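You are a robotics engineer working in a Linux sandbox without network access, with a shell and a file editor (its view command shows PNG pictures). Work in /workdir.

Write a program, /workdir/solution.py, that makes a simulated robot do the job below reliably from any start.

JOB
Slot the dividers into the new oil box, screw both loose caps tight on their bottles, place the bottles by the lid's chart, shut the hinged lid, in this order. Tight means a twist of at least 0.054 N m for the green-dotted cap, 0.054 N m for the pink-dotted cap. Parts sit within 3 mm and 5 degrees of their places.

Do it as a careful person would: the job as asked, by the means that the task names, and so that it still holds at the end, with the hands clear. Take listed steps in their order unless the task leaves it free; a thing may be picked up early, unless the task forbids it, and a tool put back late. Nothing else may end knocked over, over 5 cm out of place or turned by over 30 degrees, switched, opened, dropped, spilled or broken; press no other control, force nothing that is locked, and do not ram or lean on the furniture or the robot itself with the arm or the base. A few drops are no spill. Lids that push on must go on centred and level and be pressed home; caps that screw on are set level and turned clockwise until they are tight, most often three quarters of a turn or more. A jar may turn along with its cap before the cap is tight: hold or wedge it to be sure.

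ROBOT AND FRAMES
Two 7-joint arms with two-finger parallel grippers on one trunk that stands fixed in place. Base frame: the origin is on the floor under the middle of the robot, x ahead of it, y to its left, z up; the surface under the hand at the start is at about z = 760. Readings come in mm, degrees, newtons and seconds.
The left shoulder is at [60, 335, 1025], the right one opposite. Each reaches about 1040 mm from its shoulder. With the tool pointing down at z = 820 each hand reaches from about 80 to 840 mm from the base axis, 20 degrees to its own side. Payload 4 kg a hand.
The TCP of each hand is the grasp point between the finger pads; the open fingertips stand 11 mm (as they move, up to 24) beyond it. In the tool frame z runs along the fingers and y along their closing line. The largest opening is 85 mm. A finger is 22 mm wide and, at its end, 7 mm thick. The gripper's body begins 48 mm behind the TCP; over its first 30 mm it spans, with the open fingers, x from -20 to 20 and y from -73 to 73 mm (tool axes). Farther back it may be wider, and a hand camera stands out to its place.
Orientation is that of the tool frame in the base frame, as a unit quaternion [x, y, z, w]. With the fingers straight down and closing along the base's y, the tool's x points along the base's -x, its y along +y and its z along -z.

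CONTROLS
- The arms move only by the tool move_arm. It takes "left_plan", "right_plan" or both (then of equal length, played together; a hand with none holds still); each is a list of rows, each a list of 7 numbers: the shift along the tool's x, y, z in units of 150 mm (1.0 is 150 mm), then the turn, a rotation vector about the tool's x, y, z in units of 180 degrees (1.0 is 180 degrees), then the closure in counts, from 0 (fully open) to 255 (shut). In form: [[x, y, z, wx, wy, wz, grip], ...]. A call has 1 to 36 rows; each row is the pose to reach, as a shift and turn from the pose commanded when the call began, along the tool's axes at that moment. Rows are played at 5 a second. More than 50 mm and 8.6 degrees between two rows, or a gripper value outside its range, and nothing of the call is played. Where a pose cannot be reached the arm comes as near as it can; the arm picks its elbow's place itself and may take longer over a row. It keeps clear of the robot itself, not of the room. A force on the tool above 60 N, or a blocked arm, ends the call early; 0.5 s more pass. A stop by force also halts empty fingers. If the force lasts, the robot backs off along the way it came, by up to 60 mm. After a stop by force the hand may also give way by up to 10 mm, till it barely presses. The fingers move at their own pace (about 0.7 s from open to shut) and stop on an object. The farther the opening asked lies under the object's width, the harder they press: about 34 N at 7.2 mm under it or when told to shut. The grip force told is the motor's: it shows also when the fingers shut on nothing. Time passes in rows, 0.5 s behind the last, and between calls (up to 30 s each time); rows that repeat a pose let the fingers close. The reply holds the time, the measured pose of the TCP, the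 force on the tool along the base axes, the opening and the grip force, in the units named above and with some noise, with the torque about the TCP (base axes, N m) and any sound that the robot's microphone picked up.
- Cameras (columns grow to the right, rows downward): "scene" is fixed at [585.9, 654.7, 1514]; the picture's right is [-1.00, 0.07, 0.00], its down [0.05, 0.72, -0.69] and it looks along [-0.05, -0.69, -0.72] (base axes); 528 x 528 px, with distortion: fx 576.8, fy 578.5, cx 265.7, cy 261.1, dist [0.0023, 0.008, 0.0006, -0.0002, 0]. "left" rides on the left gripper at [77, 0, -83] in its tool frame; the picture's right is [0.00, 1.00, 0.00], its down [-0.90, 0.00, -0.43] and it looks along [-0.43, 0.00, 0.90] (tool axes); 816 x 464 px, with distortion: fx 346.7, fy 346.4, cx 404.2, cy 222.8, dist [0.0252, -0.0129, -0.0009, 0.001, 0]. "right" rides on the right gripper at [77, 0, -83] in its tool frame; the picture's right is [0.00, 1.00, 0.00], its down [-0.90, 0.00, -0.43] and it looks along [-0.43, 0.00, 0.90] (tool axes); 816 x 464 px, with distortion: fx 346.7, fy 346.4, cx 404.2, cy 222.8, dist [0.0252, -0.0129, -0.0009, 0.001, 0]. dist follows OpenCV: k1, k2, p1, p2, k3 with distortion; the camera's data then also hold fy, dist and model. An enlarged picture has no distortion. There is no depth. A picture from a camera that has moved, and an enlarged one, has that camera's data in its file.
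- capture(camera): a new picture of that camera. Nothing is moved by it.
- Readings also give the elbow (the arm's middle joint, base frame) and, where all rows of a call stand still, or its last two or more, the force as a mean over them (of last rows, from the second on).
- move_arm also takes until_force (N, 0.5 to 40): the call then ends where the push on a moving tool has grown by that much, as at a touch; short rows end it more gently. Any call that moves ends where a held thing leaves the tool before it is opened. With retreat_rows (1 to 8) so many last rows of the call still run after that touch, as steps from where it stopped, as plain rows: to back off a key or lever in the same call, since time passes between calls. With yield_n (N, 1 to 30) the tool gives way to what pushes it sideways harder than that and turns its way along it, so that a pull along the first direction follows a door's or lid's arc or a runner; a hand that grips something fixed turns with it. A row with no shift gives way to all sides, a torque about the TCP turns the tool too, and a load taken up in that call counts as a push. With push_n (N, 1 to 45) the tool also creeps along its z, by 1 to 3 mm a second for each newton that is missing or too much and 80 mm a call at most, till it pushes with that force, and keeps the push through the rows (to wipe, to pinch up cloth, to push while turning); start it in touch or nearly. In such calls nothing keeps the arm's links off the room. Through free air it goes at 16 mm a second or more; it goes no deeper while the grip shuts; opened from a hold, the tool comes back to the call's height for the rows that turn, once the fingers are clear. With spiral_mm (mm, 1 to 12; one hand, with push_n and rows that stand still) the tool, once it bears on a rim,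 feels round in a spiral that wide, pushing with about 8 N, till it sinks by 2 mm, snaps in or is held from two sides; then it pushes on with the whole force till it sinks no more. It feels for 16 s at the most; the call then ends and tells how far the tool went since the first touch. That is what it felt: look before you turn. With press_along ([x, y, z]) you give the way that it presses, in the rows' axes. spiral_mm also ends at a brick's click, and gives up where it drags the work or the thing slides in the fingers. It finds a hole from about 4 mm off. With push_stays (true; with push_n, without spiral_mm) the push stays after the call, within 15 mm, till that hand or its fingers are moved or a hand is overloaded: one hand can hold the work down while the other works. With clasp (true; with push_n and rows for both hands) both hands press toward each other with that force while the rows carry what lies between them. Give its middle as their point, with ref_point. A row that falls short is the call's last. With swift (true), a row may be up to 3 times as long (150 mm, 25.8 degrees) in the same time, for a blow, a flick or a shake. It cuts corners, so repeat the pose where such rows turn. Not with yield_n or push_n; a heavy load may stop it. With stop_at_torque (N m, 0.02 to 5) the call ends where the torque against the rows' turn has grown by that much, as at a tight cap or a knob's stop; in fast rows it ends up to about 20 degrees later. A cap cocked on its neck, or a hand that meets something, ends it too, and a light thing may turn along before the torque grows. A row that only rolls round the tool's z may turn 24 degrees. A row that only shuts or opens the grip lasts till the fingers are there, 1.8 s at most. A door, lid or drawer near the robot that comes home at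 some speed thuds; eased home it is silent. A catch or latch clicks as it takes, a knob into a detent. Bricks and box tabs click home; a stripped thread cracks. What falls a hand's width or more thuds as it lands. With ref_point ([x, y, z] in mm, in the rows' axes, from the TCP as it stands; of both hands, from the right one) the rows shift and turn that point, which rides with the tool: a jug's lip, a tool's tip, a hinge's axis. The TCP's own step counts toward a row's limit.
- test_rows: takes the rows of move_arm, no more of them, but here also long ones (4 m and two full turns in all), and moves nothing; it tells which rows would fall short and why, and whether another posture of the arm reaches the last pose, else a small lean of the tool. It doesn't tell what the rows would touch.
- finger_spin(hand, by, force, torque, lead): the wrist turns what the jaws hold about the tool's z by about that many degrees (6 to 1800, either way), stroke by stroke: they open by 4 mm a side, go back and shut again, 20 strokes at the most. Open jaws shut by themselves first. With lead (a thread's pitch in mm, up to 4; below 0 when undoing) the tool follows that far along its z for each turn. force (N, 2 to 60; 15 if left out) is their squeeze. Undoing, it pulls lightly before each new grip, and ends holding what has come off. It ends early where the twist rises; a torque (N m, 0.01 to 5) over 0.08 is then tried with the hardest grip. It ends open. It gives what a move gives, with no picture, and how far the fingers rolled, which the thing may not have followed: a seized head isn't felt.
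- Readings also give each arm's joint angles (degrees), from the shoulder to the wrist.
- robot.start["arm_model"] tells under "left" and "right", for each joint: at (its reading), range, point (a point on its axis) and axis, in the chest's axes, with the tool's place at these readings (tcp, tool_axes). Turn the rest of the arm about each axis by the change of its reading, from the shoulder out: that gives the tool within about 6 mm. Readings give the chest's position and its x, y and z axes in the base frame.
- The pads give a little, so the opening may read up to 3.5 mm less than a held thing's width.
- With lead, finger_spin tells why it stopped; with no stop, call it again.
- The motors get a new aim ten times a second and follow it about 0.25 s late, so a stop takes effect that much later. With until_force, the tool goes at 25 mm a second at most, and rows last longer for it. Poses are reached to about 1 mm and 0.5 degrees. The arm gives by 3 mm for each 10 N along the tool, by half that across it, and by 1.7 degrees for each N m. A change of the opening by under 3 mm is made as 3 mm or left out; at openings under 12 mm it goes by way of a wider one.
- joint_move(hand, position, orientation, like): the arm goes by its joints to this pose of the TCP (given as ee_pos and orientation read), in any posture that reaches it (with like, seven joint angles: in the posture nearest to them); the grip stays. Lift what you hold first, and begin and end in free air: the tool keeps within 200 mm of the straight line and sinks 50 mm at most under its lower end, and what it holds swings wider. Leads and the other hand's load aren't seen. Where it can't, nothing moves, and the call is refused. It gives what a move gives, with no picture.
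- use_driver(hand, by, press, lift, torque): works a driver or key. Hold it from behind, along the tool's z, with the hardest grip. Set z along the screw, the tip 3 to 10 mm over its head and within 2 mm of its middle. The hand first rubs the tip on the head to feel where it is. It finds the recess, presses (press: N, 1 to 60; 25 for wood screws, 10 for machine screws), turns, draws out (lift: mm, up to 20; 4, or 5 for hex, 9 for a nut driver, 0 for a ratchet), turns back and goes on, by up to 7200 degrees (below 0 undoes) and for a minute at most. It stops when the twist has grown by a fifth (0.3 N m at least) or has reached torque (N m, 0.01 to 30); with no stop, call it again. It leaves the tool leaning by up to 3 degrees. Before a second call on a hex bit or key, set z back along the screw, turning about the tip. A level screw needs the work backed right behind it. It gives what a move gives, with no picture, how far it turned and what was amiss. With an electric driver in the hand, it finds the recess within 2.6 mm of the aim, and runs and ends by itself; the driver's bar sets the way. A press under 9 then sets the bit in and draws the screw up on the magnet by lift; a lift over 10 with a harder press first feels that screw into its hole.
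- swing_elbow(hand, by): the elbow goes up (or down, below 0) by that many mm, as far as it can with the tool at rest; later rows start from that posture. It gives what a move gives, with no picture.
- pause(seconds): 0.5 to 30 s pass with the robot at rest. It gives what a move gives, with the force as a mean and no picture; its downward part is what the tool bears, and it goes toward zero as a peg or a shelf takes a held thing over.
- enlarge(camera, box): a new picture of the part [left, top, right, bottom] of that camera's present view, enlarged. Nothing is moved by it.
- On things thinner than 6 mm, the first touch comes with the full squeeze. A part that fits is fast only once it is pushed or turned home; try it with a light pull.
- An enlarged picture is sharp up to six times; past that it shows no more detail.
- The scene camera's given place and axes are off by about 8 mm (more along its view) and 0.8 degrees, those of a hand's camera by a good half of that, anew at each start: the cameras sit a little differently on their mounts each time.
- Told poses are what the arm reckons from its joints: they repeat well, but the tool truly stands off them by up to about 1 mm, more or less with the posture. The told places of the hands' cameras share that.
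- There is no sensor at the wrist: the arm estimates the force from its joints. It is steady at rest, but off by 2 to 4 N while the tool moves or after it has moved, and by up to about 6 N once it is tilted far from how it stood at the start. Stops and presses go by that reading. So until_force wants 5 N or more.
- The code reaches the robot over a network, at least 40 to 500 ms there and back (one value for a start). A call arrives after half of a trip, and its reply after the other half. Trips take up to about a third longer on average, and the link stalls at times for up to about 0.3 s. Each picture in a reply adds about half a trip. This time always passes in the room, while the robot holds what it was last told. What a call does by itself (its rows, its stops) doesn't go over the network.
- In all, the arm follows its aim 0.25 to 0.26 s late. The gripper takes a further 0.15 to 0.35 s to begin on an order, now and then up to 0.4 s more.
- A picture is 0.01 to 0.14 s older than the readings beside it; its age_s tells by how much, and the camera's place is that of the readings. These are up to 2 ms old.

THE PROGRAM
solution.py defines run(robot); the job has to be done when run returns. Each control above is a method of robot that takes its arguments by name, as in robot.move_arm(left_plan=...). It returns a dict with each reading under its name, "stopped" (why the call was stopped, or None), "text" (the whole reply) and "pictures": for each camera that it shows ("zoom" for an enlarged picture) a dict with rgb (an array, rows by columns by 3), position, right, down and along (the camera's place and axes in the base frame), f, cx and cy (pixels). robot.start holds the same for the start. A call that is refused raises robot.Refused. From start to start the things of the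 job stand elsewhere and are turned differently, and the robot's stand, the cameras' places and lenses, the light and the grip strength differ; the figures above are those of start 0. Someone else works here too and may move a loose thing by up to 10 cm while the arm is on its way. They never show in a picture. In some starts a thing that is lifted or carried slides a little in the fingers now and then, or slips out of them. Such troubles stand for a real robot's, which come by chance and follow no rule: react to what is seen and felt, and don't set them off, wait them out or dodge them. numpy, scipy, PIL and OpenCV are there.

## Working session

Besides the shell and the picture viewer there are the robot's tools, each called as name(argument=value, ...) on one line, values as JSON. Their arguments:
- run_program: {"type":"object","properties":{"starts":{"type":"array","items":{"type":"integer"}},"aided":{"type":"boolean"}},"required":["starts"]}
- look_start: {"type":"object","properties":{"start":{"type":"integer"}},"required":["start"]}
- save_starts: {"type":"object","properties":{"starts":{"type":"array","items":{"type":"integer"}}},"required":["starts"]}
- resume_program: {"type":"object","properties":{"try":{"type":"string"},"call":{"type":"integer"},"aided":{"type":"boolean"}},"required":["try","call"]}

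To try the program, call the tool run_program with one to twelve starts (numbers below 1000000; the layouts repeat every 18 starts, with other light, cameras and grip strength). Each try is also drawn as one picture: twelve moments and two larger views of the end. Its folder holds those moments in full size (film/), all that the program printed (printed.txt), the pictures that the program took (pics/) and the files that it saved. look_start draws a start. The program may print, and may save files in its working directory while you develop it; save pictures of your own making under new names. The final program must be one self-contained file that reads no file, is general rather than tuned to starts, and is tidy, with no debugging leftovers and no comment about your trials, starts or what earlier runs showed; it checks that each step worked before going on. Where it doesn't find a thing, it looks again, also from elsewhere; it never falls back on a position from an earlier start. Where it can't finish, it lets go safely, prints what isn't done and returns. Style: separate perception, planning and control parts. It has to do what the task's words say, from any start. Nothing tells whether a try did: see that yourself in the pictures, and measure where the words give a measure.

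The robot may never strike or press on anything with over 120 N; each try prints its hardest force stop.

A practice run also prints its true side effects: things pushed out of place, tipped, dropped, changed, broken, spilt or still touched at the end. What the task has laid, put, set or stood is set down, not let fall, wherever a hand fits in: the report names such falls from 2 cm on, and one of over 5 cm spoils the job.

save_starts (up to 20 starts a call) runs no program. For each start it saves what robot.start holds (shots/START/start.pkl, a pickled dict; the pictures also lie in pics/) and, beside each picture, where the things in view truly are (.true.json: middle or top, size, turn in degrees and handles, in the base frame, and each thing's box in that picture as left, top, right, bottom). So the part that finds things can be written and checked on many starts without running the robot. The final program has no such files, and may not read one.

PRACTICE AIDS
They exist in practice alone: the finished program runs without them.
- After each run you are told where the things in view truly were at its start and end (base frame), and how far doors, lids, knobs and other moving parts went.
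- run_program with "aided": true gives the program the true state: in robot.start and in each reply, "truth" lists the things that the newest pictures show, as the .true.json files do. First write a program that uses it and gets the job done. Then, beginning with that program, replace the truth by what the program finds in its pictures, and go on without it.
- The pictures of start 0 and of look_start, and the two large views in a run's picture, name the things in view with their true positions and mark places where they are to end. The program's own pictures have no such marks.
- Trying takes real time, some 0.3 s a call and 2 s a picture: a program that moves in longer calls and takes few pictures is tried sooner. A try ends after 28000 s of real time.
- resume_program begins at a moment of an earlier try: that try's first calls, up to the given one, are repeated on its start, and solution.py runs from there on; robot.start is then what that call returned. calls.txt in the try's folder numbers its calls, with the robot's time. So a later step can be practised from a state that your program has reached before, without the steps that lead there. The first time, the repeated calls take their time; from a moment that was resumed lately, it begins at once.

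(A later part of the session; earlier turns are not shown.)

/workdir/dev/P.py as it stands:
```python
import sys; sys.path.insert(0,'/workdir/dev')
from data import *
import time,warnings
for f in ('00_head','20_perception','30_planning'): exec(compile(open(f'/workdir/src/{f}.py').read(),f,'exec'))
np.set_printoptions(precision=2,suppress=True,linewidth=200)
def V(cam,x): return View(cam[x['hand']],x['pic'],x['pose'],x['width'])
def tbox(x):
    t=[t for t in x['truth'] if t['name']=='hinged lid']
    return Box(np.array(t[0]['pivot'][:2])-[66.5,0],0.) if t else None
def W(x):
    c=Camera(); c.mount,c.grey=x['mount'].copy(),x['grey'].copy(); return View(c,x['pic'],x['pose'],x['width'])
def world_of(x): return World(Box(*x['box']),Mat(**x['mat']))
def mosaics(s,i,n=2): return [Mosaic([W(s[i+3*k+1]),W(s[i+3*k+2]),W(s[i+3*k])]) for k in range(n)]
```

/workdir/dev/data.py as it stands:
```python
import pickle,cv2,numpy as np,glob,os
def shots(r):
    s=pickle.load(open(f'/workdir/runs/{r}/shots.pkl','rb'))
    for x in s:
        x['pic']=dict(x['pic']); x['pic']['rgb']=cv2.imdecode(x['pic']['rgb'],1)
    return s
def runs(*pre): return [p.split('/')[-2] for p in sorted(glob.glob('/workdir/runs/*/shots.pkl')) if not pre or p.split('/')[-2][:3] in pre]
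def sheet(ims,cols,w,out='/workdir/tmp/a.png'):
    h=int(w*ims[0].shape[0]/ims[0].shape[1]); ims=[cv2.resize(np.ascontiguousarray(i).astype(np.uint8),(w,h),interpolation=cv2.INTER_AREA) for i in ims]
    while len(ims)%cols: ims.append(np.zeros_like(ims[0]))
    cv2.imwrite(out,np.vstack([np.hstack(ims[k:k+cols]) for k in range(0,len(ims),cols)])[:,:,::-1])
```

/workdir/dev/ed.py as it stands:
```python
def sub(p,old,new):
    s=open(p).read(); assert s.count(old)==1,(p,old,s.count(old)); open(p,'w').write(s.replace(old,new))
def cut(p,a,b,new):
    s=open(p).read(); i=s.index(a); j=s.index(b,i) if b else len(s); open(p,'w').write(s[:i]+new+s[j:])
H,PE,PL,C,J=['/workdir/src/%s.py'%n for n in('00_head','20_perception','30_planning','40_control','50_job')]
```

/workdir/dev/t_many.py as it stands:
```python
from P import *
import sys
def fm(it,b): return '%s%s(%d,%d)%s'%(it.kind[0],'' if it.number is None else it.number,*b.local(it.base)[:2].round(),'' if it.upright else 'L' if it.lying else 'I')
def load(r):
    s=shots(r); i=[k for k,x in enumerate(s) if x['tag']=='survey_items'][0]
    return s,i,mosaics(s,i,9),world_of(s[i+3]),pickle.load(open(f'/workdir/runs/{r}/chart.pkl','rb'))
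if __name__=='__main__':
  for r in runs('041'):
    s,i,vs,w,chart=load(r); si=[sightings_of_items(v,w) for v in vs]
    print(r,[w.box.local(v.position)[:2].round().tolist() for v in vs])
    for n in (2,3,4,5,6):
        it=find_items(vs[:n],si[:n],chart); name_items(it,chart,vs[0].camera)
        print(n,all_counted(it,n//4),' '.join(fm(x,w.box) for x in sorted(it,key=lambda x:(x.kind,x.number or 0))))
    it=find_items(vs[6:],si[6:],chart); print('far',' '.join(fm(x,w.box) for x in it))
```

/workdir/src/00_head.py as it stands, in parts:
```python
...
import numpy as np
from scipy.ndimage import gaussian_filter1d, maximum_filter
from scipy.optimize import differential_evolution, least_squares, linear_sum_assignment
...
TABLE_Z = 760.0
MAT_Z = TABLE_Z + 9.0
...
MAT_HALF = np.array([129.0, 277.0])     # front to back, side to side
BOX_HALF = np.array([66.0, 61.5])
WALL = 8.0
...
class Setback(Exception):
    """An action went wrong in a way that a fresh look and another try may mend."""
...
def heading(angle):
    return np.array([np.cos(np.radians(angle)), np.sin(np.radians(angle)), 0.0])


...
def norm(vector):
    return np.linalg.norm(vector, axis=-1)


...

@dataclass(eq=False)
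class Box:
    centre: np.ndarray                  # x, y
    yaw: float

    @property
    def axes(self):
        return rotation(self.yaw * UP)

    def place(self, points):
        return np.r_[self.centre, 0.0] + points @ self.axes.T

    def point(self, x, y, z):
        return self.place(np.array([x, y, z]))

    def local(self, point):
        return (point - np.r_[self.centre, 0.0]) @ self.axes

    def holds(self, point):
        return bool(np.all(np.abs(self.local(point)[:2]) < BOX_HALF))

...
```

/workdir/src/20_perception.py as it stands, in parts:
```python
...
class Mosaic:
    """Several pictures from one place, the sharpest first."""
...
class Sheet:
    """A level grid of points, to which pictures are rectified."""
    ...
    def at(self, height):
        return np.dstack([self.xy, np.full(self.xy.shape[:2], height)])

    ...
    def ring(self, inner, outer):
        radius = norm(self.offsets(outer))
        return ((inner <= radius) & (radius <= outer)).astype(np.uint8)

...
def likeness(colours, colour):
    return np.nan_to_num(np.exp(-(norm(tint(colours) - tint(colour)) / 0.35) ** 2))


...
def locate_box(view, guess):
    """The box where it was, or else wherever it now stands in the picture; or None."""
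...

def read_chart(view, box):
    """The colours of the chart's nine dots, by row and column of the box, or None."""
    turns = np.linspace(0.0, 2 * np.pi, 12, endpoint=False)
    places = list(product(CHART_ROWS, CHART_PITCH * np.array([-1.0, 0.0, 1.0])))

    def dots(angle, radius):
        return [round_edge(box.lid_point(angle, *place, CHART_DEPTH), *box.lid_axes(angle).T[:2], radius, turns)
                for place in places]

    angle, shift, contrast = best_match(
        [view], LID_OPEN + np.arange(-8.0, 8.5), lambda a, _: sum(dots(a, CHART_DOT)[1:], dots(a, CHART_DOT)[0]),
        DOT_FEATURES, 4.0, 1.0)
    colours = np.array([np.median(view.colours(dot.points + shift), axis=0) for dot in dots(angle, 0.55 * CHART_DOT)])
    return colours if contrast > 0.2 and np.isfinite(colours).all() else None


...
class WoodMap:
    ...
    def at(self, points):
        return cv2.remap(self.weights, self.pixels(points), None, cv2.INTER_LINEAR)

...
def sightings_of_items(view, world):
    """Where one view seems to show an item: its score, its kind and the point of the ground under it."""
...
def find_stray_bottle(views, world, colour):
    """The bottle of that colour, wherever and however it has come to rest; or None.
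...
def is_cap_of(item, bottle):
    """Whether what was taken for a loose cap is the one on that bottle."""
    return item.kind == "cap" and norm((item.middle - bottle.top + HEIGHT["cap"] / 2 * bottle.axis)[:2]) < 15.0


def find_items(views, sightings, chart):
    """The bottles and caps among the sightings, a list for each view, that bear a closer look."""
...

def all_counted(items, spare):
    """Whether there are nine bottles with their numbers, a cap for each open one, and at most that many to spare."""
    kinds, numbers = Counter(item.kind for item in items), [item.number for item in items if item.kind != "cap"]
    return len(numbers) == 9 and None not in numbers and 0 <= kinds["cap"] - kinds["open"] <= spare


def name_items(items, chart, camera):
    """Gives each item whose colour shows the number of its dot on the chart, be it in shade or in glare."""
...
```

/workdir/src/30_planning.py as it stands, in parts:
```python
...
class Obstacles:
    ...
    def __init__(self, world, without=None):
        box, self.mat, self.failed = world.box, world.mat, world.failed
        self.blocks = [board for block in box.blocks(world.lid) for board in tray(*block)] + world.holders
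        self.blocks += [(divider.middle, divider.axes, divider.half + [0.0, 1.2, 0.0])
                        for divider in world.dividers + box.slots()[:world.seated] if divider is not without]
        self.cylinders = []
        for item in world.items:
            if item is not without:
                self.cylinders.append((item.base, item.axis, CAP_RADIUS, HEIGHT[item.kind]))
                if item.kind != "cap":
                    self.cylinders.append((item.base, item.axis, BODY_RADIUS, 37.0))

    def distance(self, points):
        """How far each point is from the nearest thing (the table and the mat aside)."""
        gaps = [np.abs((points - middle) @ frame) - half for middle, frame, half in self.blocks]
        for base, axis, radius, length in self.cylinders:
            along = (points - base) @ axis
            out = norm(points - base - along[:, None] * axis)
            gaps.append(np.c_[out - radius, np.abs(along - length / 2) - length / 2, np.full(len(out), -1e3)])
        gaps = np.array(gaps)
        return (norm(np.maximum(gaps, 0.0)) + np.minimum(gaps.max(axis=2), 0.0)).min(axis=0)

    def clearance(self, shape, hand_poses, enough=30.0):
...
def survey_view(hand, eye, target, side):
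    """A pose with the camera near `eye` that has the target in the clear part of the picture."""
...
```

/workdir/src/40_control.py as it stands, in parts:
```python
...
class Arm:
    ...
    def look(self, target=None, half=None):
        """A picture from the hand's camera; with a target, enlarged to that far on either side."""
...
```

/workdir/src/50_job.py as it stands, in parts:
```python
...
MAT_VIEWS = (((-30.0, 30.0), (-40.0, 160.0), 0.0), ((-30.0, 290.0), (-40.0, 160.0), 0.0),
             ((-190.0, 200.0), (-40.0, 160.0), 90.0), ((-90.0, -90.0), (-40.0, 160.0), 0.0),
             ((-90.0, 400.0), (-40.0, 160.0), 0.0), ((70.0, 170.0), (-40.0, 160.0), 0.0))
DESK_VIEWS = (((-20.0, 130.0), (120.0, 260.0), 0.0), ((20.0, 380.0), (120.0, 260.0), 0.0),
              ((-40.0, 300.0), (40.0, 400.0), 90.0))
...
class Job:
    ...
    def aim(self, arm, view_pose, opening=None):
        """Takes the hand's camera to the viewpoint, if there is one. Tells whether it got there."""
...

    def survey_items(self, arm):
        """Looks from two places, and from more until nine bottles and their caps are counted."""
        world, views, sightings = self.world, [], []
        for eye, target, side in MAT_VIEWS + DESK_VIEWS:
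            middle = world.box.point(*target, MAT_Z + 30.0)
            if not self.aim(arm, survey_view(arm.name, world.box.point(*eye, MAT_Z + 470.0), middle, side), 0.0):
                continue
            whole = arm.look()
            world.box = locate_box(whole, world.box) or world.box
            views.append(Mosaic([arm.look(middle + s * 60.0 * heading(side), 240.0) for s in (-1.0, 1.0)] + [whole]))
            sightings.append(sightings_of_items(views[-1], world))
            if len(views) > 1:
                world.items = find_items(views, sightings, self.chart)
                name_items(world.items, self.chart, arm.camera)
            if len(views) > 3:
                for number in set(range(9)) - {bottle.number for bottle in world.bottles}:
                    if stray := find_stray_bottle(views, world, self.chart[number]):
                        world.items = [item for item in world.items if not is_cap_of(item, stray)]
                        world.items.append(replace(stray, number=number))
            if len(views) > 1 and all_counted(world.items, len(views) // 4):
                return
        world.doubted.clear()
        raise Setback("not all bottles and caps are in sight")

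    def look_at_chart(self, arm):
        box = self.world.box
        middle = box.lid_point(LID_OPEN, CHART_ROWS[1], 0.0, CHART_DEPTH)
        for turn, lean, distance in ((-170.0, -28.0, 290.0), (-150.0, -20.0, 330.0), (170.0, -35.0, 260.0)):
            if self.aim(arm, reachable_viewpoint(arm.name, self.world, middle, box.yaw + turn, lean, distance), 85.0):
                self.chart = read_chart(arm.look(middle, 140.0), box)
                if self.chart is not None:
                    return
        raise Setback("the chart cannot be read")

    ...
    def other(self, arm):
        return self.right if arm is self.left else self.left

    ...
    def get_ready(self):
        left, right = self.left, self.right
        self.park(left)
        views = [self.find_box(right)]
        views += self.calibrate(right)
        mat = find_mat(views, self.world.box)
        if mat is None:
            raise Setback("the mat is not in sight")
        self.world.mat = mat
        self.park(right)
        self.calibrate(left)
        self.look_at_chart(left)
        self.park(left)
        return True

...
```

```bash
cd /workdir/dev; cat > /tmp/e.py <<'E'
from ed import *
sub(H,'''@dataclass(eq=False)
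class World:
    box: Box = None
    mat: Mat = None
''','''@dataclass(eq=False)
class Clutter:
    """The other things on the desk, as a grid of distances from their outlines (below zero inside)."""
    corner: np.ndarray
    step: float
    gaps: np.ndarray

    def distance(self, points):
        """Each thing is taken to be a hand high at its outline, and higher toward its middle."""
        index = np.clip((points[..., :2] - self.corner) / self.step + 0.5, 0, np.subtract(self.gaps.shape, 1))
        gap = self.gaps[index[..., 0].astype(int), index[..., 1].astype(int)]
        return np.maximum(gap, points[..., 2] - TABLE_Z - CLUTTER_HEIGHT + 2.0 * np.minimum(gap, 0.0))


@dataclass(eq=False)
class World:
    box: Box = None
    mat: Mat = None
    clutter: Clutter = None
''')
sub(H,'BOX_HALF = np.array([66.0, 61.5])','CLUTTER_HEIGHT = 90.0\nBOX_HALF = np.array([66.0, 61.5])')
sub(H,'import gaussian_filter1d, maximum_filter','import distance_transform_edt, gaussian_filter1d, maximum_filter')
sub(PE,'def read_chart','''def find_clutter(views, world):
    """What stands behind the mat, left of the box: wherever no view shows bare desk, and wider than a bottle."""
    sheet = Sheet(world.box.centre, world.box.centre + [420.0, 560.0], 3.0)
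    points = sheet.at(TABLE_Z + 5.0)
    colours, margin = np.array([view.colours(points) for view in views]), world.mat.margin(points)
    desk = np.nanmedian(colours[:, (-40.0 < margin) & (margin < -10.0)], axis=(0, 1))
    covered = (likeness(colours, desk).max(axis=0) < 0.3) & np.all(world.box.local(points)[..., :2] > [130.0, 90.0], -1)
    covered = cv2.morphologyEx(covered.astype(np.uint8), cv2.MORPH_OPEN, sheet.ring(0.0, 18.0))
    covered[-1] = 1
    gaps = sheet.step * (distance_transform_edt(1 - covered) - distance_transform_edt(covered))
    return Clutter(sheet.xy[0, 0], sheet.step, gaps)


def read_chart''')
sub(PE,'def all_counted','''def with_items_behind_mat(views, world, chart):
    """The known items, those near and behind the mat's far edge as these views show them."""
    found = [item for item in find_items(views, [sightings_of_items(view, world) for view in views], chart)
             if np.all(world.box.local(item.middle)[:2] > [100.0, 0.0]) and world.clutter.distance(item.middle) > 0.0]
    return found + [item for item in world.items if all(norm((item.top - other.top)[:2]) > 19.0 for other in found)]


def all_counted''')
sub(PL,'''        box, self.mat, self.failed = world.box, world.mat, world.failed
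''','''        box, self.mat, self.clutter, self.failed = world.box, world.mat, world.clutter, world.failed
''')
sub(PL,'''        return (norm(np.maximum(gaps, 0.0)) + np.minimum(gaps.max(axis=2), 0.0)).min(axis=0)
''','''        nearest = (norm(np.maximum(gaps, 0.0)) + np.minimum(gaps.max(axis=2), 0.0)).min(axis=0)
        return np.minimum(nearest, self.clutter.distance(points)) if self.clutter else nearest
''')
cut(J,'    def survey_items','    def look_at_chart','''    def item_views(self, arm, places):
        """The view from each of the places that the hand can reach."""
        world = self.world
        for eye, target, side in places:
            middle = world.box.point(*target, MAT_Z + 30.0)
            if self.aim(arm, survey_view(arm.name, world.box.point(*eye, MAT_Z + 470.0), middle, side), 0.0):
                whole = arm.look()
                world.box = locate_box(whole, world.box) or world.box
                yield Mosaic([arm.look(middle + s * 60.0 * heading(side), 240.0) for s in (-1.0, 1.0)] + [whole])

    def survey_desk(self, arm):
        views = list(self.item_views(arm, DESK_VIEWS))
        if len(views) < 2:
            raise Setback("the desk behind the mat cannot be seen")
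        return views

    def survey_items(self, arm):
        """Looks from two places, from more, and last behind the mat, until nine bottles and their caps are counted."""
        world, views, sightings = self.world, [], []
        for view in self.item_views(arm, MAT_VIEWS):
            views.append(view)
            sightings.append(sightings_of_items(view, world))
            if len(views) > 1:
                world.items = find_items(views, sightings, self.chart)
                name_items(world.items, self.chart, arm.camera)
            if len(views) > 3:
                for number in set(range(9)) - {bottle.number for bottle in world.bottles}:
                    if stray := find_stray_bottle(views, world, self.chart[number]):
                        world.items = [item for item in world.items if not is_cap_of(item, stray)]
                        world.items.append(replace(stray, number=number))
            if len(views) > 1 and all_counted(world.items, len(views) // 4):
                return
        world.items = with_items_behind_mat(self.survey_desk(arm), world, self.chart)
        name_items(world.items, self.chart, arm.camera)
        if not all_counted(world.items, 1):
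            world.doubted.clear()
            raise Setback("not all bottles and caps are in sight")

''')
sub(J,'''        self.look_at_chart(left)
''','''        self.look_at_chart(left)
        self.world.clutter = find_clutter(self.survey_desk(left), self.world)
''')
E
PYTHONPATH=.:$PYTHONPATH python /tmp/e.py; cat > t_clut.py <<'E'
from t_many import *
ims=[]
for r in runs('041'):
    s,i,vs,w,chart=load(r); t=time.time(); w.clutter=c=find_clutter(vs[6:],w); print(r,'%.2f s'%(time.time()-t))
    sh=Sheet(w.box.centre+[-60,0],w.box.centre+[420,560],1.); P=sh.at(TABLE_Z+5)
    im=np.clip(np.nan_to_num(vs[8].colours(P)*vs[8].camera.grey),0,255); d=c.distance(P); im[np.abs(d)<2.5]=(0,0,255); im[d<-2.5]*=.6
    ims.append(im[::-1,::-1])
    si=[sightings_of_items(v,w) for v in vs[:2]]; w.items=find_items(vs[:2],si,chart)
    it=with_items_behind_mat(vs[6:],w,chart); name_items(it,chart,vs[0].camera); print(all_counted(it,0),' '.join(fm(x,w.box) for x in it))
sheet(ims,2,500)
E
python t_clut.py
```

```text
041_start1 0.03 s
True b0(70,179) b5(70,241) b6(70,125) b2(10,121) o3(-87,170) b1(-28,272) c7(-106,82) b8(10,183) o7(-50,125) c3(-137,175) b4(53,292)L
041_start17 0.02 s
True b4(52,245) b6(85,127) b2(10,121) b5(94,248) b0(94,176) b8(-3,165) o7(-50,125) o3(-50,179) c3(-96,167) c(-171,84)L b1(-77,287)L
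041_start7 0.02 s
True b5(114,324) b4(23,347) b0(70,179) b1(-18,260) b2(27,140) b6(67,93) o7(-63,128) o3(-50,178) b8(10,183) c7(-125,95) c3(-95,177)
041_start904 0.02 s
True b5(120,287)L b4(9,236) b2(9,121) b0(69,178) b1(-138,256) b6(69,125) b8(9,182) o3(-50,178) o7(-43,110) c7(-161,98) c3(-159,198)
```

View /workdir/tmp/a.png

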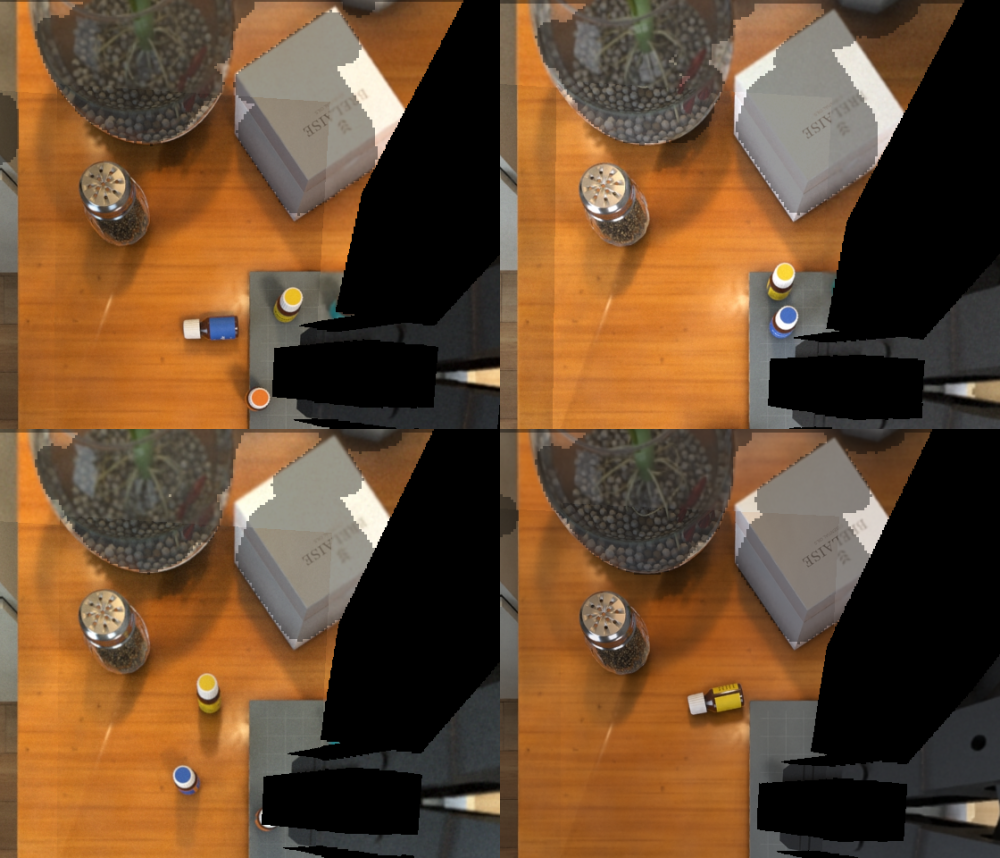

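```bash
cd /workdir && ls && cat build.sh && grep -n "clutter\|Clutter\|CLUTTER" src/*.py | head -40
```

```text
__pycache__
build.sh
dev
fn.sh
lg.sh
old
pics
runs
sd.sh
shots
sm.sh
solution.py
src
start0
tmp
#!/bin/bash
# ./build.sh        final program;  ./build.sh spy [exp]   with logging
cd /workdir
cat src/00_head.py src/20_perception.py src/30_planning.py src/40_control.py src/50_job.py > solution.py
for f in "$@"; do cat dev/$f.py >> solution.py; done
python -m py_compile solution.py && wc -l solution.py
src/00_head.py:30:CLUTTER_HEIGHT = 90.0
src/00_head.py:294:class Clutter:
src/00_head.py:304:        return np.maximum(gap, points[..., 2] - TABLE_Z - CLUTTER_HEIGHT + 2.0 * np.minimum(gap, 0.0))
src/00_head.py:311:    clutter: Clutter = None
src/20_perception.py:358:def find_clutter(views, world):
src/20_perception.py:368:    return Clutter(sheet.xy[0, 0], sheet.step, gaps)
src/20_perception.py:808:             if np.all(world.box.local(item.middle)[:2] > [100.0, 0.0]) and world.clutter.distance(item.middle) > 0.0]
src/30_planning.py:66:        box, self.mat, self.clutter, self.failed = world.box, world.mat, world.clutter, world.failed
src/30_planning.py:86:        return np.minimum(nearest, self.clutter.distance(points)) if self.clutter else nearest
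src/50_job.py:494:        self.world.clutter = find_clutter(self.survey_desk(left), self.world)
```

```bash
cd /workdir && diff -ru old/src_040 src | head -400; cat dev/t_clut.py; cat dev/t_many.py
```

```text
diff -ru old/src_040/00_head.py src/00_head.py
--- old/src_040/00_head.py	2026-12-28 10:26:35.802638939 +0000
+++ src/00_head.py	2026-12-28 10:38:44.137913517 +0000
@@ -11,7 +11,7 @@
 
 import cv2
 import numpy as np
-from scipy.ndimage import gaussian_filter1d, maximum_filter
+from scipy.ndimage import distance_transform_edt, gaussian_filter1d, maximum_filter
 from scipy.optimize import differential_evolution, least_squares, linear_sum_assignment
 from scipy.spatial.transform import Rotation
 
@@ -27,6 +27,7 @@
 FLOOR_Z = MAT_Z + 5.0                   # the floor inside the box
 RIM_Z = MAT_Z + 44.3
 MAT_HALF = np.array([129.0, 277.0])     # front to back, side to side
+CLUTTER_HEIGHT = 90.0
 BOX_HALF = np.array([66.0, 61.5])
 WALL = 8.0
 CELL_PITCH = np.array([39.6, 36.6])
@@ -290,9 +291,24 @@
 
 
 @dataclass(eq=False)
+class Clutter:
+    """The other things on the desk, as a grid of distances from their outlines (below zero inside)."""
+    corner: np.ndarray
+    step: float
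+    gaps: np.ndarray
+
+    def distance(self, points):
+        """Each thing is taken to be a hand high at its outline, and higher toward its middle."""
+        index = np.clip((points[..., :2] - self.corner) / self.step + 0.5, 0, np.subtract(self.gaps.shape, 1))
+        gap = self.gaps[index[..., 0].astype(int), index[..., 1].astype(int)]
+        return np.maximum(gap, points[..., 2] - TABLE_Z - CLUTTER_HEIGHT + 2.0 * np.minimum(gap, 0.0))
+
+
+@dataclass(eq=False)
 class World:
     box: Box = None
     mat: Mat = None
+    clutter: Clutter = None
     lid: float = LID_OPEN
     seated: int = 0                     # how many of the box's slots are filled
     dividers: list = field(default_factory=list)
diff -ru old/src_040/20_perception.py src/20_perception.py
--- old/src_040/20_perception.py	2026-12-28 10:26:35.802739269 +0000
+++ src/20_perception.py	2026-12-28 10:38:44.139205050 +0000
@@ -355,6 +355,19 @@
     return best[1]
 
 
+def find_clutter(views, world):
+    """What stands behind the mat, left of the box: wherever no view shows bare desk, and wider than a bottle."""
+    sheet = Sheet(world.box.centre, world.box.centre + [420.0, 560.0], 3.0)
+    points = sheet.at(TABLE_Z + 5.0)
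+    colours, margin = np.array([view.colours(points) for view in views]), world.mat.margin(points)
+    desk = np.nanmedian(colours[:, (-40.0 < margin) & (margin < -10.0)], axis=(0, 1))
+    covered = (likeness(colours, desk).max(axis=0) < 0.3) & np.all(world.box.local(points)[..., :2] > [130.0, 90.0], -1)
+    covered = cv2.morphologyEx(covered.astype(np.uint8), cv2.MORPH_OPEN, sheet.ring(0.0, 18.0))
+    covered[-1] = 1
+    gaps = sheet.step * (distance_transform_edt(1 - covered) - distance_transform_edt(covered))
+    return Clutter(sheet.xy[0, 0], sheet.step, gaps)
+
+
 def read_chart(view, box):
     """The colours of the chart's nine dots, by row and column of the box, or None."""
     turns = np.linspace(0.0, 2 * np.pi, 12, endpoint=False)
@@ -542,11 +555,11 @@
     if np.all(np.abs(box.local(point)[:2]) < BOX_HALF + 7.0):
         return any(norm(point - box.cell(number)) < 8.0 and point[2] == FLOOR_Z for number in range(9))
     margin = world.mat.margin(point)
-    return point[2] == (MAT_Z if margin > -6.0 else TABLE_Z) and margin > -190.0 and not box.behind(point)
+    return point[2] == (MAT_Z if margin > -6.0 else TABLE_Z) and margin > -210.0 and not box.behind(point)
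 
 
 def survey_sheet(box, step):
-    return Sheet(box.centre + [-260.0, -180.0], box.centre + [200.0, 470.0], step)
+    return Sheet(box.centre + [-260.0, -180.0], box.centre + [250.0, 490.0], step)
 
 
 def peaks(scores, least, span):
@@ -789,6 +802,13 @@
             if item.lying or all(norm((item.base - body)[:2]) > item.radius + 8.0 for body in bodies)]
 
 
+def with_items_behind_mat(views, world, chart):
+    """The known items, those near and behind the mat's far edge as these views show them."""
+    found = [item for item in find_items(views, [sightings_of_items(view, world) for view in views], chart)
+             if np.all(world.box.local(item.middle)[:2] > [100.0, 0.0]) and world.clutter.distance(item.middle) > 0.0]
+    return found + [item for item in world.items if all(norm((item.top - other.top)[:2]) > 19.0 for other in found)]
+
+
 def all_counted(items, spare):
     """Whether there are nine bottles with their numbers, a cap for each open one, and at most that many to spare."""
     kinds, numbers = Counter(item.kind for item in items), [item.number for item in items if item.kind != "cap"]
diff -ru old/src_040/30_planning.py src/30_planning.py
--- old/src_040/30_planning.py	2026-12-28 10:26:35.802617178 +0000
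+++ src/30_planning.py	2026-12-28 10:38:44.140132882 +0000
@@ -63,7 +63,7 @@
     """What stands on the table, as blocks and cylinders, but for the thing that is handled."""
 
     def __init__(self, world, without=None):
-        box, self.mat, self.failed = world.box, world.mat, world.failed
+        box, self.mat, self.clutter, self.failed = world.box, world.mat, world.clutter, world.failed
         self.blocks = [board for block in box.blocks(world.lid) for board in tray(*block)] + world.holders
         self.blocks += [(divider.middle, divider.axes, divider.half + [0.0, 1.2, 0.0])
                         for divider in world.dividers + box.slots()[:world.seated] if divider is not without]
@@ -82,7 +82,8 @@
             out = norm(points - base - along[:, None] * axis)
             gaps.append(np.c_[out - radius, np.abs(along - length / 2) - length / 2, np.full(len(out), -1e3)])
         gaps = np.array(gaps)
-        return (norm(np.maximum(gaps, 0.0)) + np.minimum(gaps.max(axis=2), 0.0)).min(axis=0)
+        nearest = (norm(np.maximum(gaps, 0.0)) + np.minimum(gaps.max(axis=2), 0.0)).min(axis=0)
+        return np.minimum(nearest, self.clutter.distance(points)) if self.clutter else nearest
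 
     def clearance(self, shape, hand_poses, enough=30.0):
         """The least gap that a shape, riding with the tool, leaves at these poses."""
diff -ru old/src_040/50_job.py src/50_job.py
--- old/src_040/50_job.py	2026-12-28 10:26:35.802546568 +0000
+++ src/50_job.py	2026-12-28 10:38:44.141415275 +0000
@@ -11,8 +11,11 @@
                  ((-60.0, -90.0), (-30.0, -140.0), -90.0),
                  ((-10.0, -290.0), (-10.0, -160.0), -90.0),
                  ((-150.0, 0.0), (-100.0, -20.0), -90.0))
-SURVEY_PLACES = ((-30.0, 30.0, 0.0), (-30.0, 290.0, 0.0), (-190.0, 200.0, 90.0),      # x, y from the box; side
-                 (-90.0, -90.0, 0.0), (-90.0, 400.0, 0.0), (70.0, 170.0, 0.0))
+MAT_VIEWS = (((-30.0, 30.0), (-40.0, 160.0), 0.0), ((-30.0, 290.0), (-40.0, 160.0), 0.0),
+             ((-190.0, 200.0), (-40.0, 160.0), 90.0), ((-90.0, -90.0), (-40.0, 160.0), 0.0),
+             ((-90.0, 400.0), (-40.0, 160.0), 0.0), ((70.0, 170.0), (-40.0, 160.0), 0.0))
+DESK_VIEWS = (((-20.0, 130.0), (120.0, 260.0), 0.0), ((20.0, 380.0), (120.0, 260.0), 0.0),
+              ((-40.0, 300.0), (40.0, 400.0), 90.0))
 TIGHT_TWIST = 0.10                      # N m; well above the 0.054 N m that count as tight
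 THREAD_PITCH = 3.3
 STROKE = 310.0                          # as far as the wrist turns a cap in one go
@@ -105,17 +108,28 @@
                     break
         world.holders = world.holders or [divider.holder for divider in world.dividers if not divider.roll]
 
+    def item_views(self, arm, places):
+        """The view from each of the places that the hand can reach."""
+        world = self.world
+        for eye, target, side in places:
+            middle = world.box.point(*target, MAT_Z + 30.0)
+            if self.aim(arm, survey_view(arm.name, world.box.point(*eye, MAT_Z + 470.0), middle, side), 0.0):
+                whole = arm.look()
+                world.box = locate_box(whole, world.box) or world.box
+                yield Mosaic([arm.look(middle + s * 60.0 * heading(side), 240.0) for s in (-1.0, 1.0)] + [whole])
+
+    def survey_desk(self, arm):
+        views = list(self.item_views(arm, DESK_VIEWS))
+        if len(views) < 2:
+            raise Setback("the desk behind the mat cannot be seen")
+        return views
+
     def survey_items(self, arm):
-        """Looks from two places, and from more until nine bottles and their caps are counted."""
+        """Looks from two places, from more, and last behind the mat, until nine bottles and their caps are counted."""
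         world, views, sightings = self.world, [], []
-        middle = world.box.point(-40.0, 160.0, MAT_Z + 30.0)
-        for x, y, side in SURVEY_PLACES:
-            if not self.aim(arm, survey_view(arm.name, world.box.point(x, y, MAT_Z + 470.0), middle, side), 0.0):
-                continue
-            whole = arm.look()
-            world.box = locate_box(whole, world.box) or world.box
-            views.append(Mosaic([arm.look(middle + s * 60.0 * heading(side), 240.0) for s in (-1.0, 1.0)] + [whole]))
-            sightings.append(sightings_of_items(views[-1], world))
+        for view in self.item_views(arm, MAT_VIEWS):
+            views.append(view)
+            sightings.append(sightings_of_items(view, world))
             if len(views) > 1:
                 world.items = find_items(views, sightings, self.chart)
                 name_items(world.items, self.chart, arm.camera)
@@ -126,8 +140,11 @@
                         world.items.append(replace(stray, number=number))
             if len(views) > 1 and all_counted(world.items, len(views) // 4):
                 return
-        world.doubted.clear()
-        raise Setback("not all bottles and caps are in sight")
+        world.items = with_items_behind_mat(self.survey_desk(arm), world, self.chart)
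+        name_items(world.items, self.chart, arm.camera)
+        if not all_counted(world.items, 1):
+            world.doubted.clear()
+            raise Setback("not all bottles and caps are in sight")
 
     def look_at_chart(self, arm):
         box = self.world.box
@@ -474,6 +491,7 @@
         self.park(right)
         self.calibrate(left)
         self.look_at_chart(left)
+        self.world.clutter = find_clutter(self.survey_desk(left), self.world)
         self.park(left)
         return True
 
from t_many import *
ims=[]
for r in runs('041'):
    s,i,vs,w,chart=load(r); t=time.time(); w.clutter=c=find_clutter(vs[6:],w); print(r,'%.2f s'%(time.time()-t))
    sh=Sheet(w.box.centre+[-60,0],w.box.centre+[420,560],1.); P=sh.at(TABLE_Z+5)
    im=np.clip(np.nan_to_num(vs[8].colours(P)*vs[8].camera.grey),0,255); d=c.distance(P); im[np.abs(d)<2.5]=(0,0,255); im[d<-2.5]*=.6
    ims.append(im[::-1,::-1])
    si=[sightings_of_items(v,w) for v in vs[:2]]; w.items=find_items(vs[:2],si,chart)
    it=with_items_behind_mat(vs[6:],w,chart); name_items(it,chart,vs[0].camera); print(all_counted(it,0),' '.join(fm(x,w.box) for x in it))
sheet(ims,2,500)
from P import *
import sys
def fm(it,b): return '%s%s(%d,%d)%s'%(it.kind[0],'' if it.number is None else it.number,*b.local(it.base)[:2].round(),'' if it.upright else 'L' if it.lying else 'I')
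def load(r):
    s=shots(r); i=[k for k,x in enumerate(s) if x['tag']=='survey_items'][0]
    return s,i,mosaics(s,i,9),world_of(s[i+3]),pickle.load(open(f'/workdir/runs/{r}/chart.pkl','rb'))
if __name__=='__main__':
  for r in runs('041'):
    s,i,vs,w,chart=load(r); si=[sightings_of_items(v,w) for v in vs]
    print(r,[w.box.local(v.position)[:2].round().tolist() for v in vs])
    for n in (2,3,4,5,6):
        it=find_items(vs[:n],si[:n],chart); name_items(it,chart,vs[0].camera)
        print(n,all_counted(it,n//4),' '.join(fm(x,w.box) for x in sorted(it,key=lambda x:(x.kind,x.number or 0))))
    it=find_items(vs[6:],si[6:],chart); print('far',' '.join(fm(x,w.box) for x in it))
```

```bash
cd /workdir/dev && sed -n '/^def likeness/,/^$/p' ../src/*.py; sed -n '/^class Sheet/,/^class\|^def /p' ../src/*.py; cat > /tmp/t_c2.py <<'E'
from t_many import *
ims=[]
for r in runs('041'):
    s,i,vs,w,chart=load(r)
    views=vs[6:]
    sheet_ = Sheet(w.box.centre, w.box.centre + [420.0, 560.0], 3.0)
    points = sheet_.at(TABLE_Z + 5.0)
    colours, margin = np.array([view.colours(points) for view in views]), w.mat.margin(points)
    desk = np.nanmedian(colours[:, (-40.0 < margin) & (margin < -10.0)], axis=(0, 1))
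    L=likeness(colours, desk).max(axis=0)
    im=np.clip(np.nan_to_num(colours[2]*vs[8].camera.grey),0,255)
    g=np.dstack([L*255]*3)
    ims.append(cv2.resize(np.hstack([im[::-1,::-1],g[::-1,::-1]]).astype(np.uint8),None,fx=2.5,fy=2.5))
sheet(ims,1,940)
E
PYTHONPATH=.:$PYTHONPATH python /tmp/t_c2.py
```

```text
def likeness(colours, colour):
    return np.nan_to_num(np.exp(-(norm(tint(colours) - tint(colour)) / 0.35) ** 2))

class Sheet:
    """A level grid of points, to which pictures are rectified."""

    def __init__(self, low, high, step):
        self.step = step
        self.xy = np.stack(np.meshgrid(*(np.arange(a, b, step) for a, b in zip(low, high)), indexing="ij"), -1)

    def at(self, height):
        return np.dstack([self.xy, np.full(self.xy.shape[:2], height)])

    def offsets(self, reach):
        """The points of a filter's window, from its middle."""
        ticks = self.step * np.arange(-(reach // self.step), reach // self.step + 1)
        return np.stack(np.meshgrid(ticks, ticks, indexing="ij"), -1)

    def ring(self, inner, outer):
        radius = norm(self.offsets(outer))
        return ((inner <= radius) & (radius <= outer)).astype(np.uint8)

    def least(self, image, inner, outer):
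        """The least value on a ring round each point, thin gaps aside."""
        return cv2.erode(cv2.dilate(np.nan_to_num(image, nan=-9.0), np.ones((3, 3), np.uint8)), self.ring(inner, outer))

    def patches(self, mask):
        """The rectangle round each patch of the mask: middle, length, width and direction."""
        for outline in cv2.findContours(mask.astype(np.uint8), cv2.RETR_EXTERNAL, cv2.CHAIN_APPROX_SIMPLE)[0]:
            middle, sides, angle = cv2.minAreaRect(self.xy[outline[:, 0, 1], outline[:, 0, 0]].astype(np.float32))
            yield np.array(middle), max(sides), min(sides), angle + 90.0 * (sides[1] > sides[0])


def mean_over(image, window):
```

View /workdir/tmp/a.png

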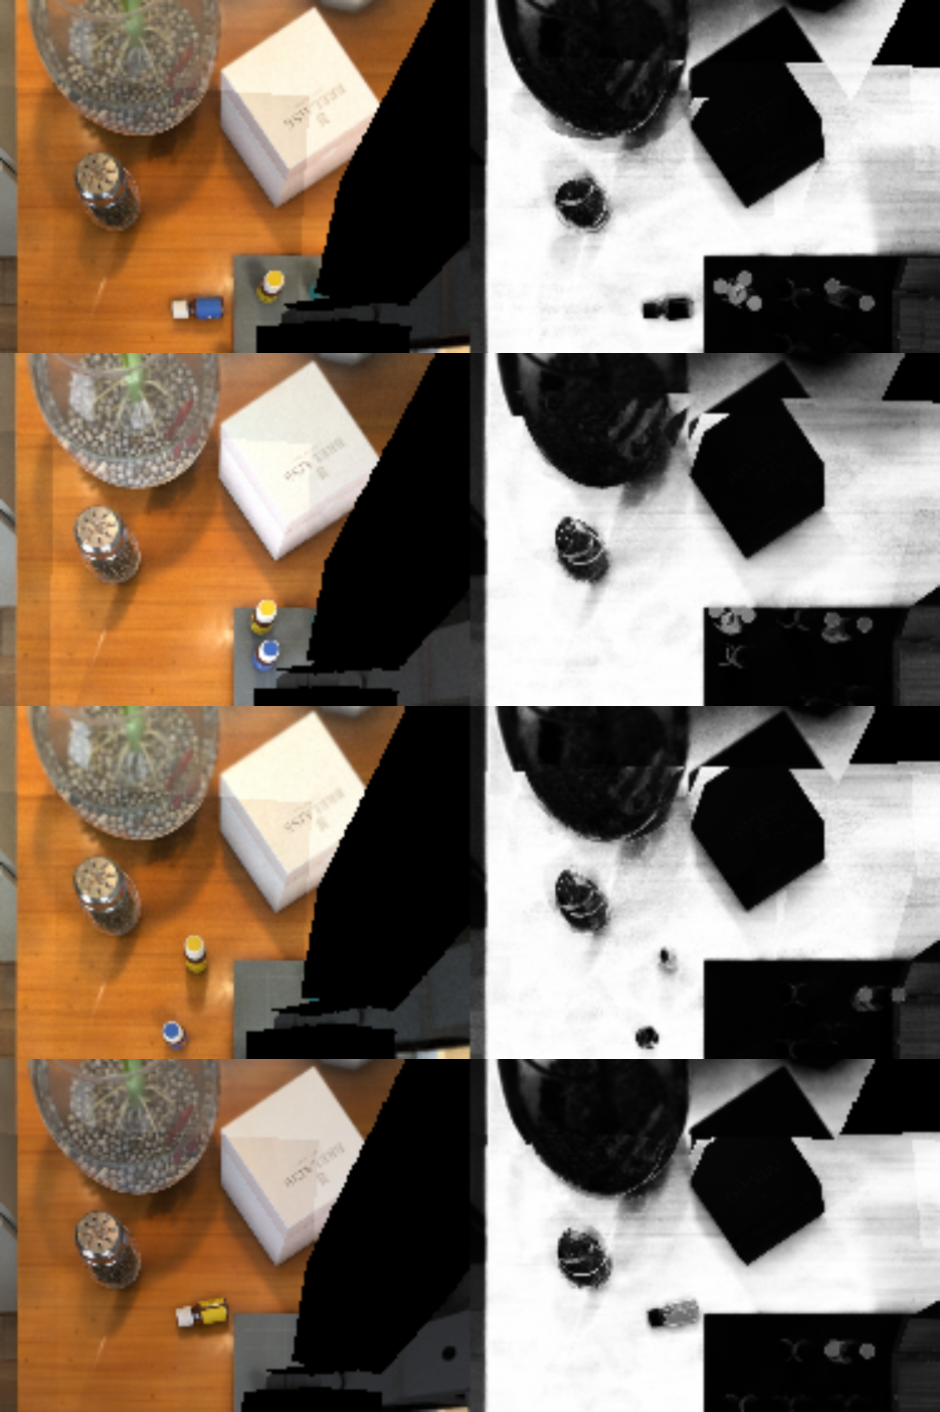

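```bash
cd /workdir/dev && python - <<'E'
from ed import *
sub(PE,'''    covered = (likeness(colours, desk).max(axis=0) < 0.3) & np.all(world.box.local(points)[..., :2] > [130.0, 90.0], -1)
    covered = cv2.morphologyEx(covered.astype(np.uint8), cv2.MORPH_OPEN, sheet.ring(0.0, 18.0))
''','''    bare = cv2.medianBlur(likeness(colours, desk).max(axis=0).astype(np.float32), 5) > 0.5
    covered = ~bare & np.all(world.box.local(points)[..., :2] > [130.0, 90.0], axis=-1)
    covered = cv2.morphologyEx(covered.astype(np.uint8), cv2.MORPH_OPEN, sheet.ring(0.0, 18.0))
''')
E
cat ed.py | head -30; head -20 P.py; cd .. && ./build.sh && cd dev && python t_clut.py
```

```text
def sub(p,old,new):
    s=open(p).read(); assert s.count(old)==1,(p,old,s.count(old)); open(p,'w').write(s.replace(old,new))
def cut(p,a,b,new):
    s=open(p).read(); i=s.index(a); j=s.index(b,i) if b else len(s); open(p,'w').write(s[:i]+new+s[j:])
H,PE,PL,C,J=['/workdir/src/%s.py'%n for n in('00_head','20_perception','30_planning','40_control','50_job')]
import sys; sys.path.insert(0,'/workdir/dev')
from data import *
import time,warnings
for f in ('00_head','20_perception','30_planning'): exec(compile(open(f'/workdir/src/{f}.py').read(),f,'exec'))
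np.set_printoptions(precision=2,suppress=True,linewidth=200)
def V(cam,x): return View(cam[x['hand']],x['pic'],x['pose'],x['width'])
def tbox(x):
    t=[t for t in x['truth'] if t['name']=='hinged lid']
    return Box(np.array(t[0]['pivot'][:2])-[66.5,0],0.) if t else None
def W(x):
    c=Camera(); c.mount,c.grey=x['mount'].copy(),x['grey'].copy(); return View(c,x['pic'],x['pose'],x['width'])
def world_of(x): return World(Box(*x['box']),Mat(**x['mat']))
def mosaics(s,i,n=2): return [Mosaic([W(s[i+3*k+1]),W(s[i+3*k+2]),W(s[i+3*k])]) for k in range(n)]
2555 solution.py
041_start1 0.03 s
True b0(70,179) b5(70,241) b6(70,125) b2(10,121) o3(-87,170) b1(-28,272) c7(-106,82) b8(10,183) o7(-50,125) c3(-137,175) b4(53,292)L
041_start17 0.02 s
True b4(52,245) b6(85,127) b2(10,121) b5(94,248) b0(94,176) b8(-3,165) o7(-50,125) o3(-50,179) c3(-96,167) c(-171,84)L b1(-77,287)L
041_start7 0.02 s
True b5(114,324) b4(23,347) b0(70,179) b1(-18,260) b2(27,140) b6(67,93) o7(-63,128) o3(-50,178) b8(10,183) c7(-125,95) c3(-95,177)
041_start904 0.02 s
True b5(120,287)L b4(9,236) b2(9,121) b0(69,178) b1(-138,256) b6(69,125) b8(9,182) o3(-50,178) o7(-43,110) c7(-161,98) c3(-159,198)
```

View /workdir/tmp/a.png

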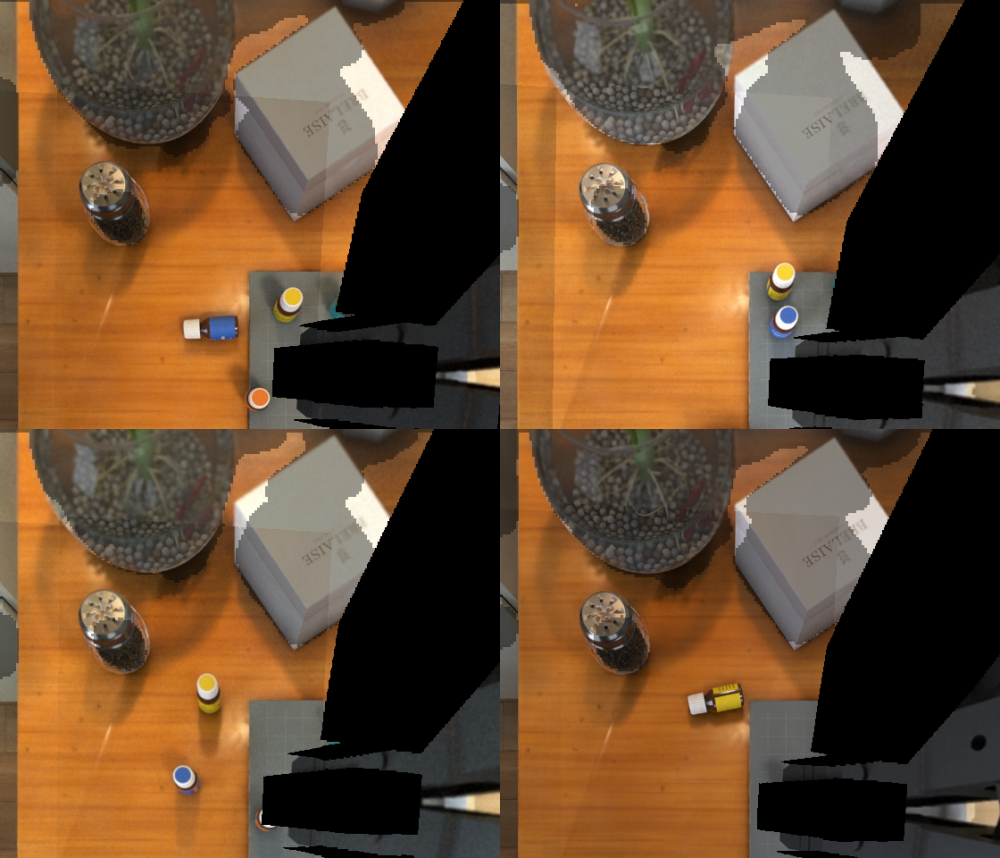

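```bash
cd /workdir/dev && sed -i 's/im\[np.abs(d)<2.5\]=(0,0,255); im\[d<-2.5\]\*=.6/im[d<0]=im[d<0]*.5+(0,0,127)/' t_clut.py && python t_clut.py >/dev/null
```

```text
(no output)
```

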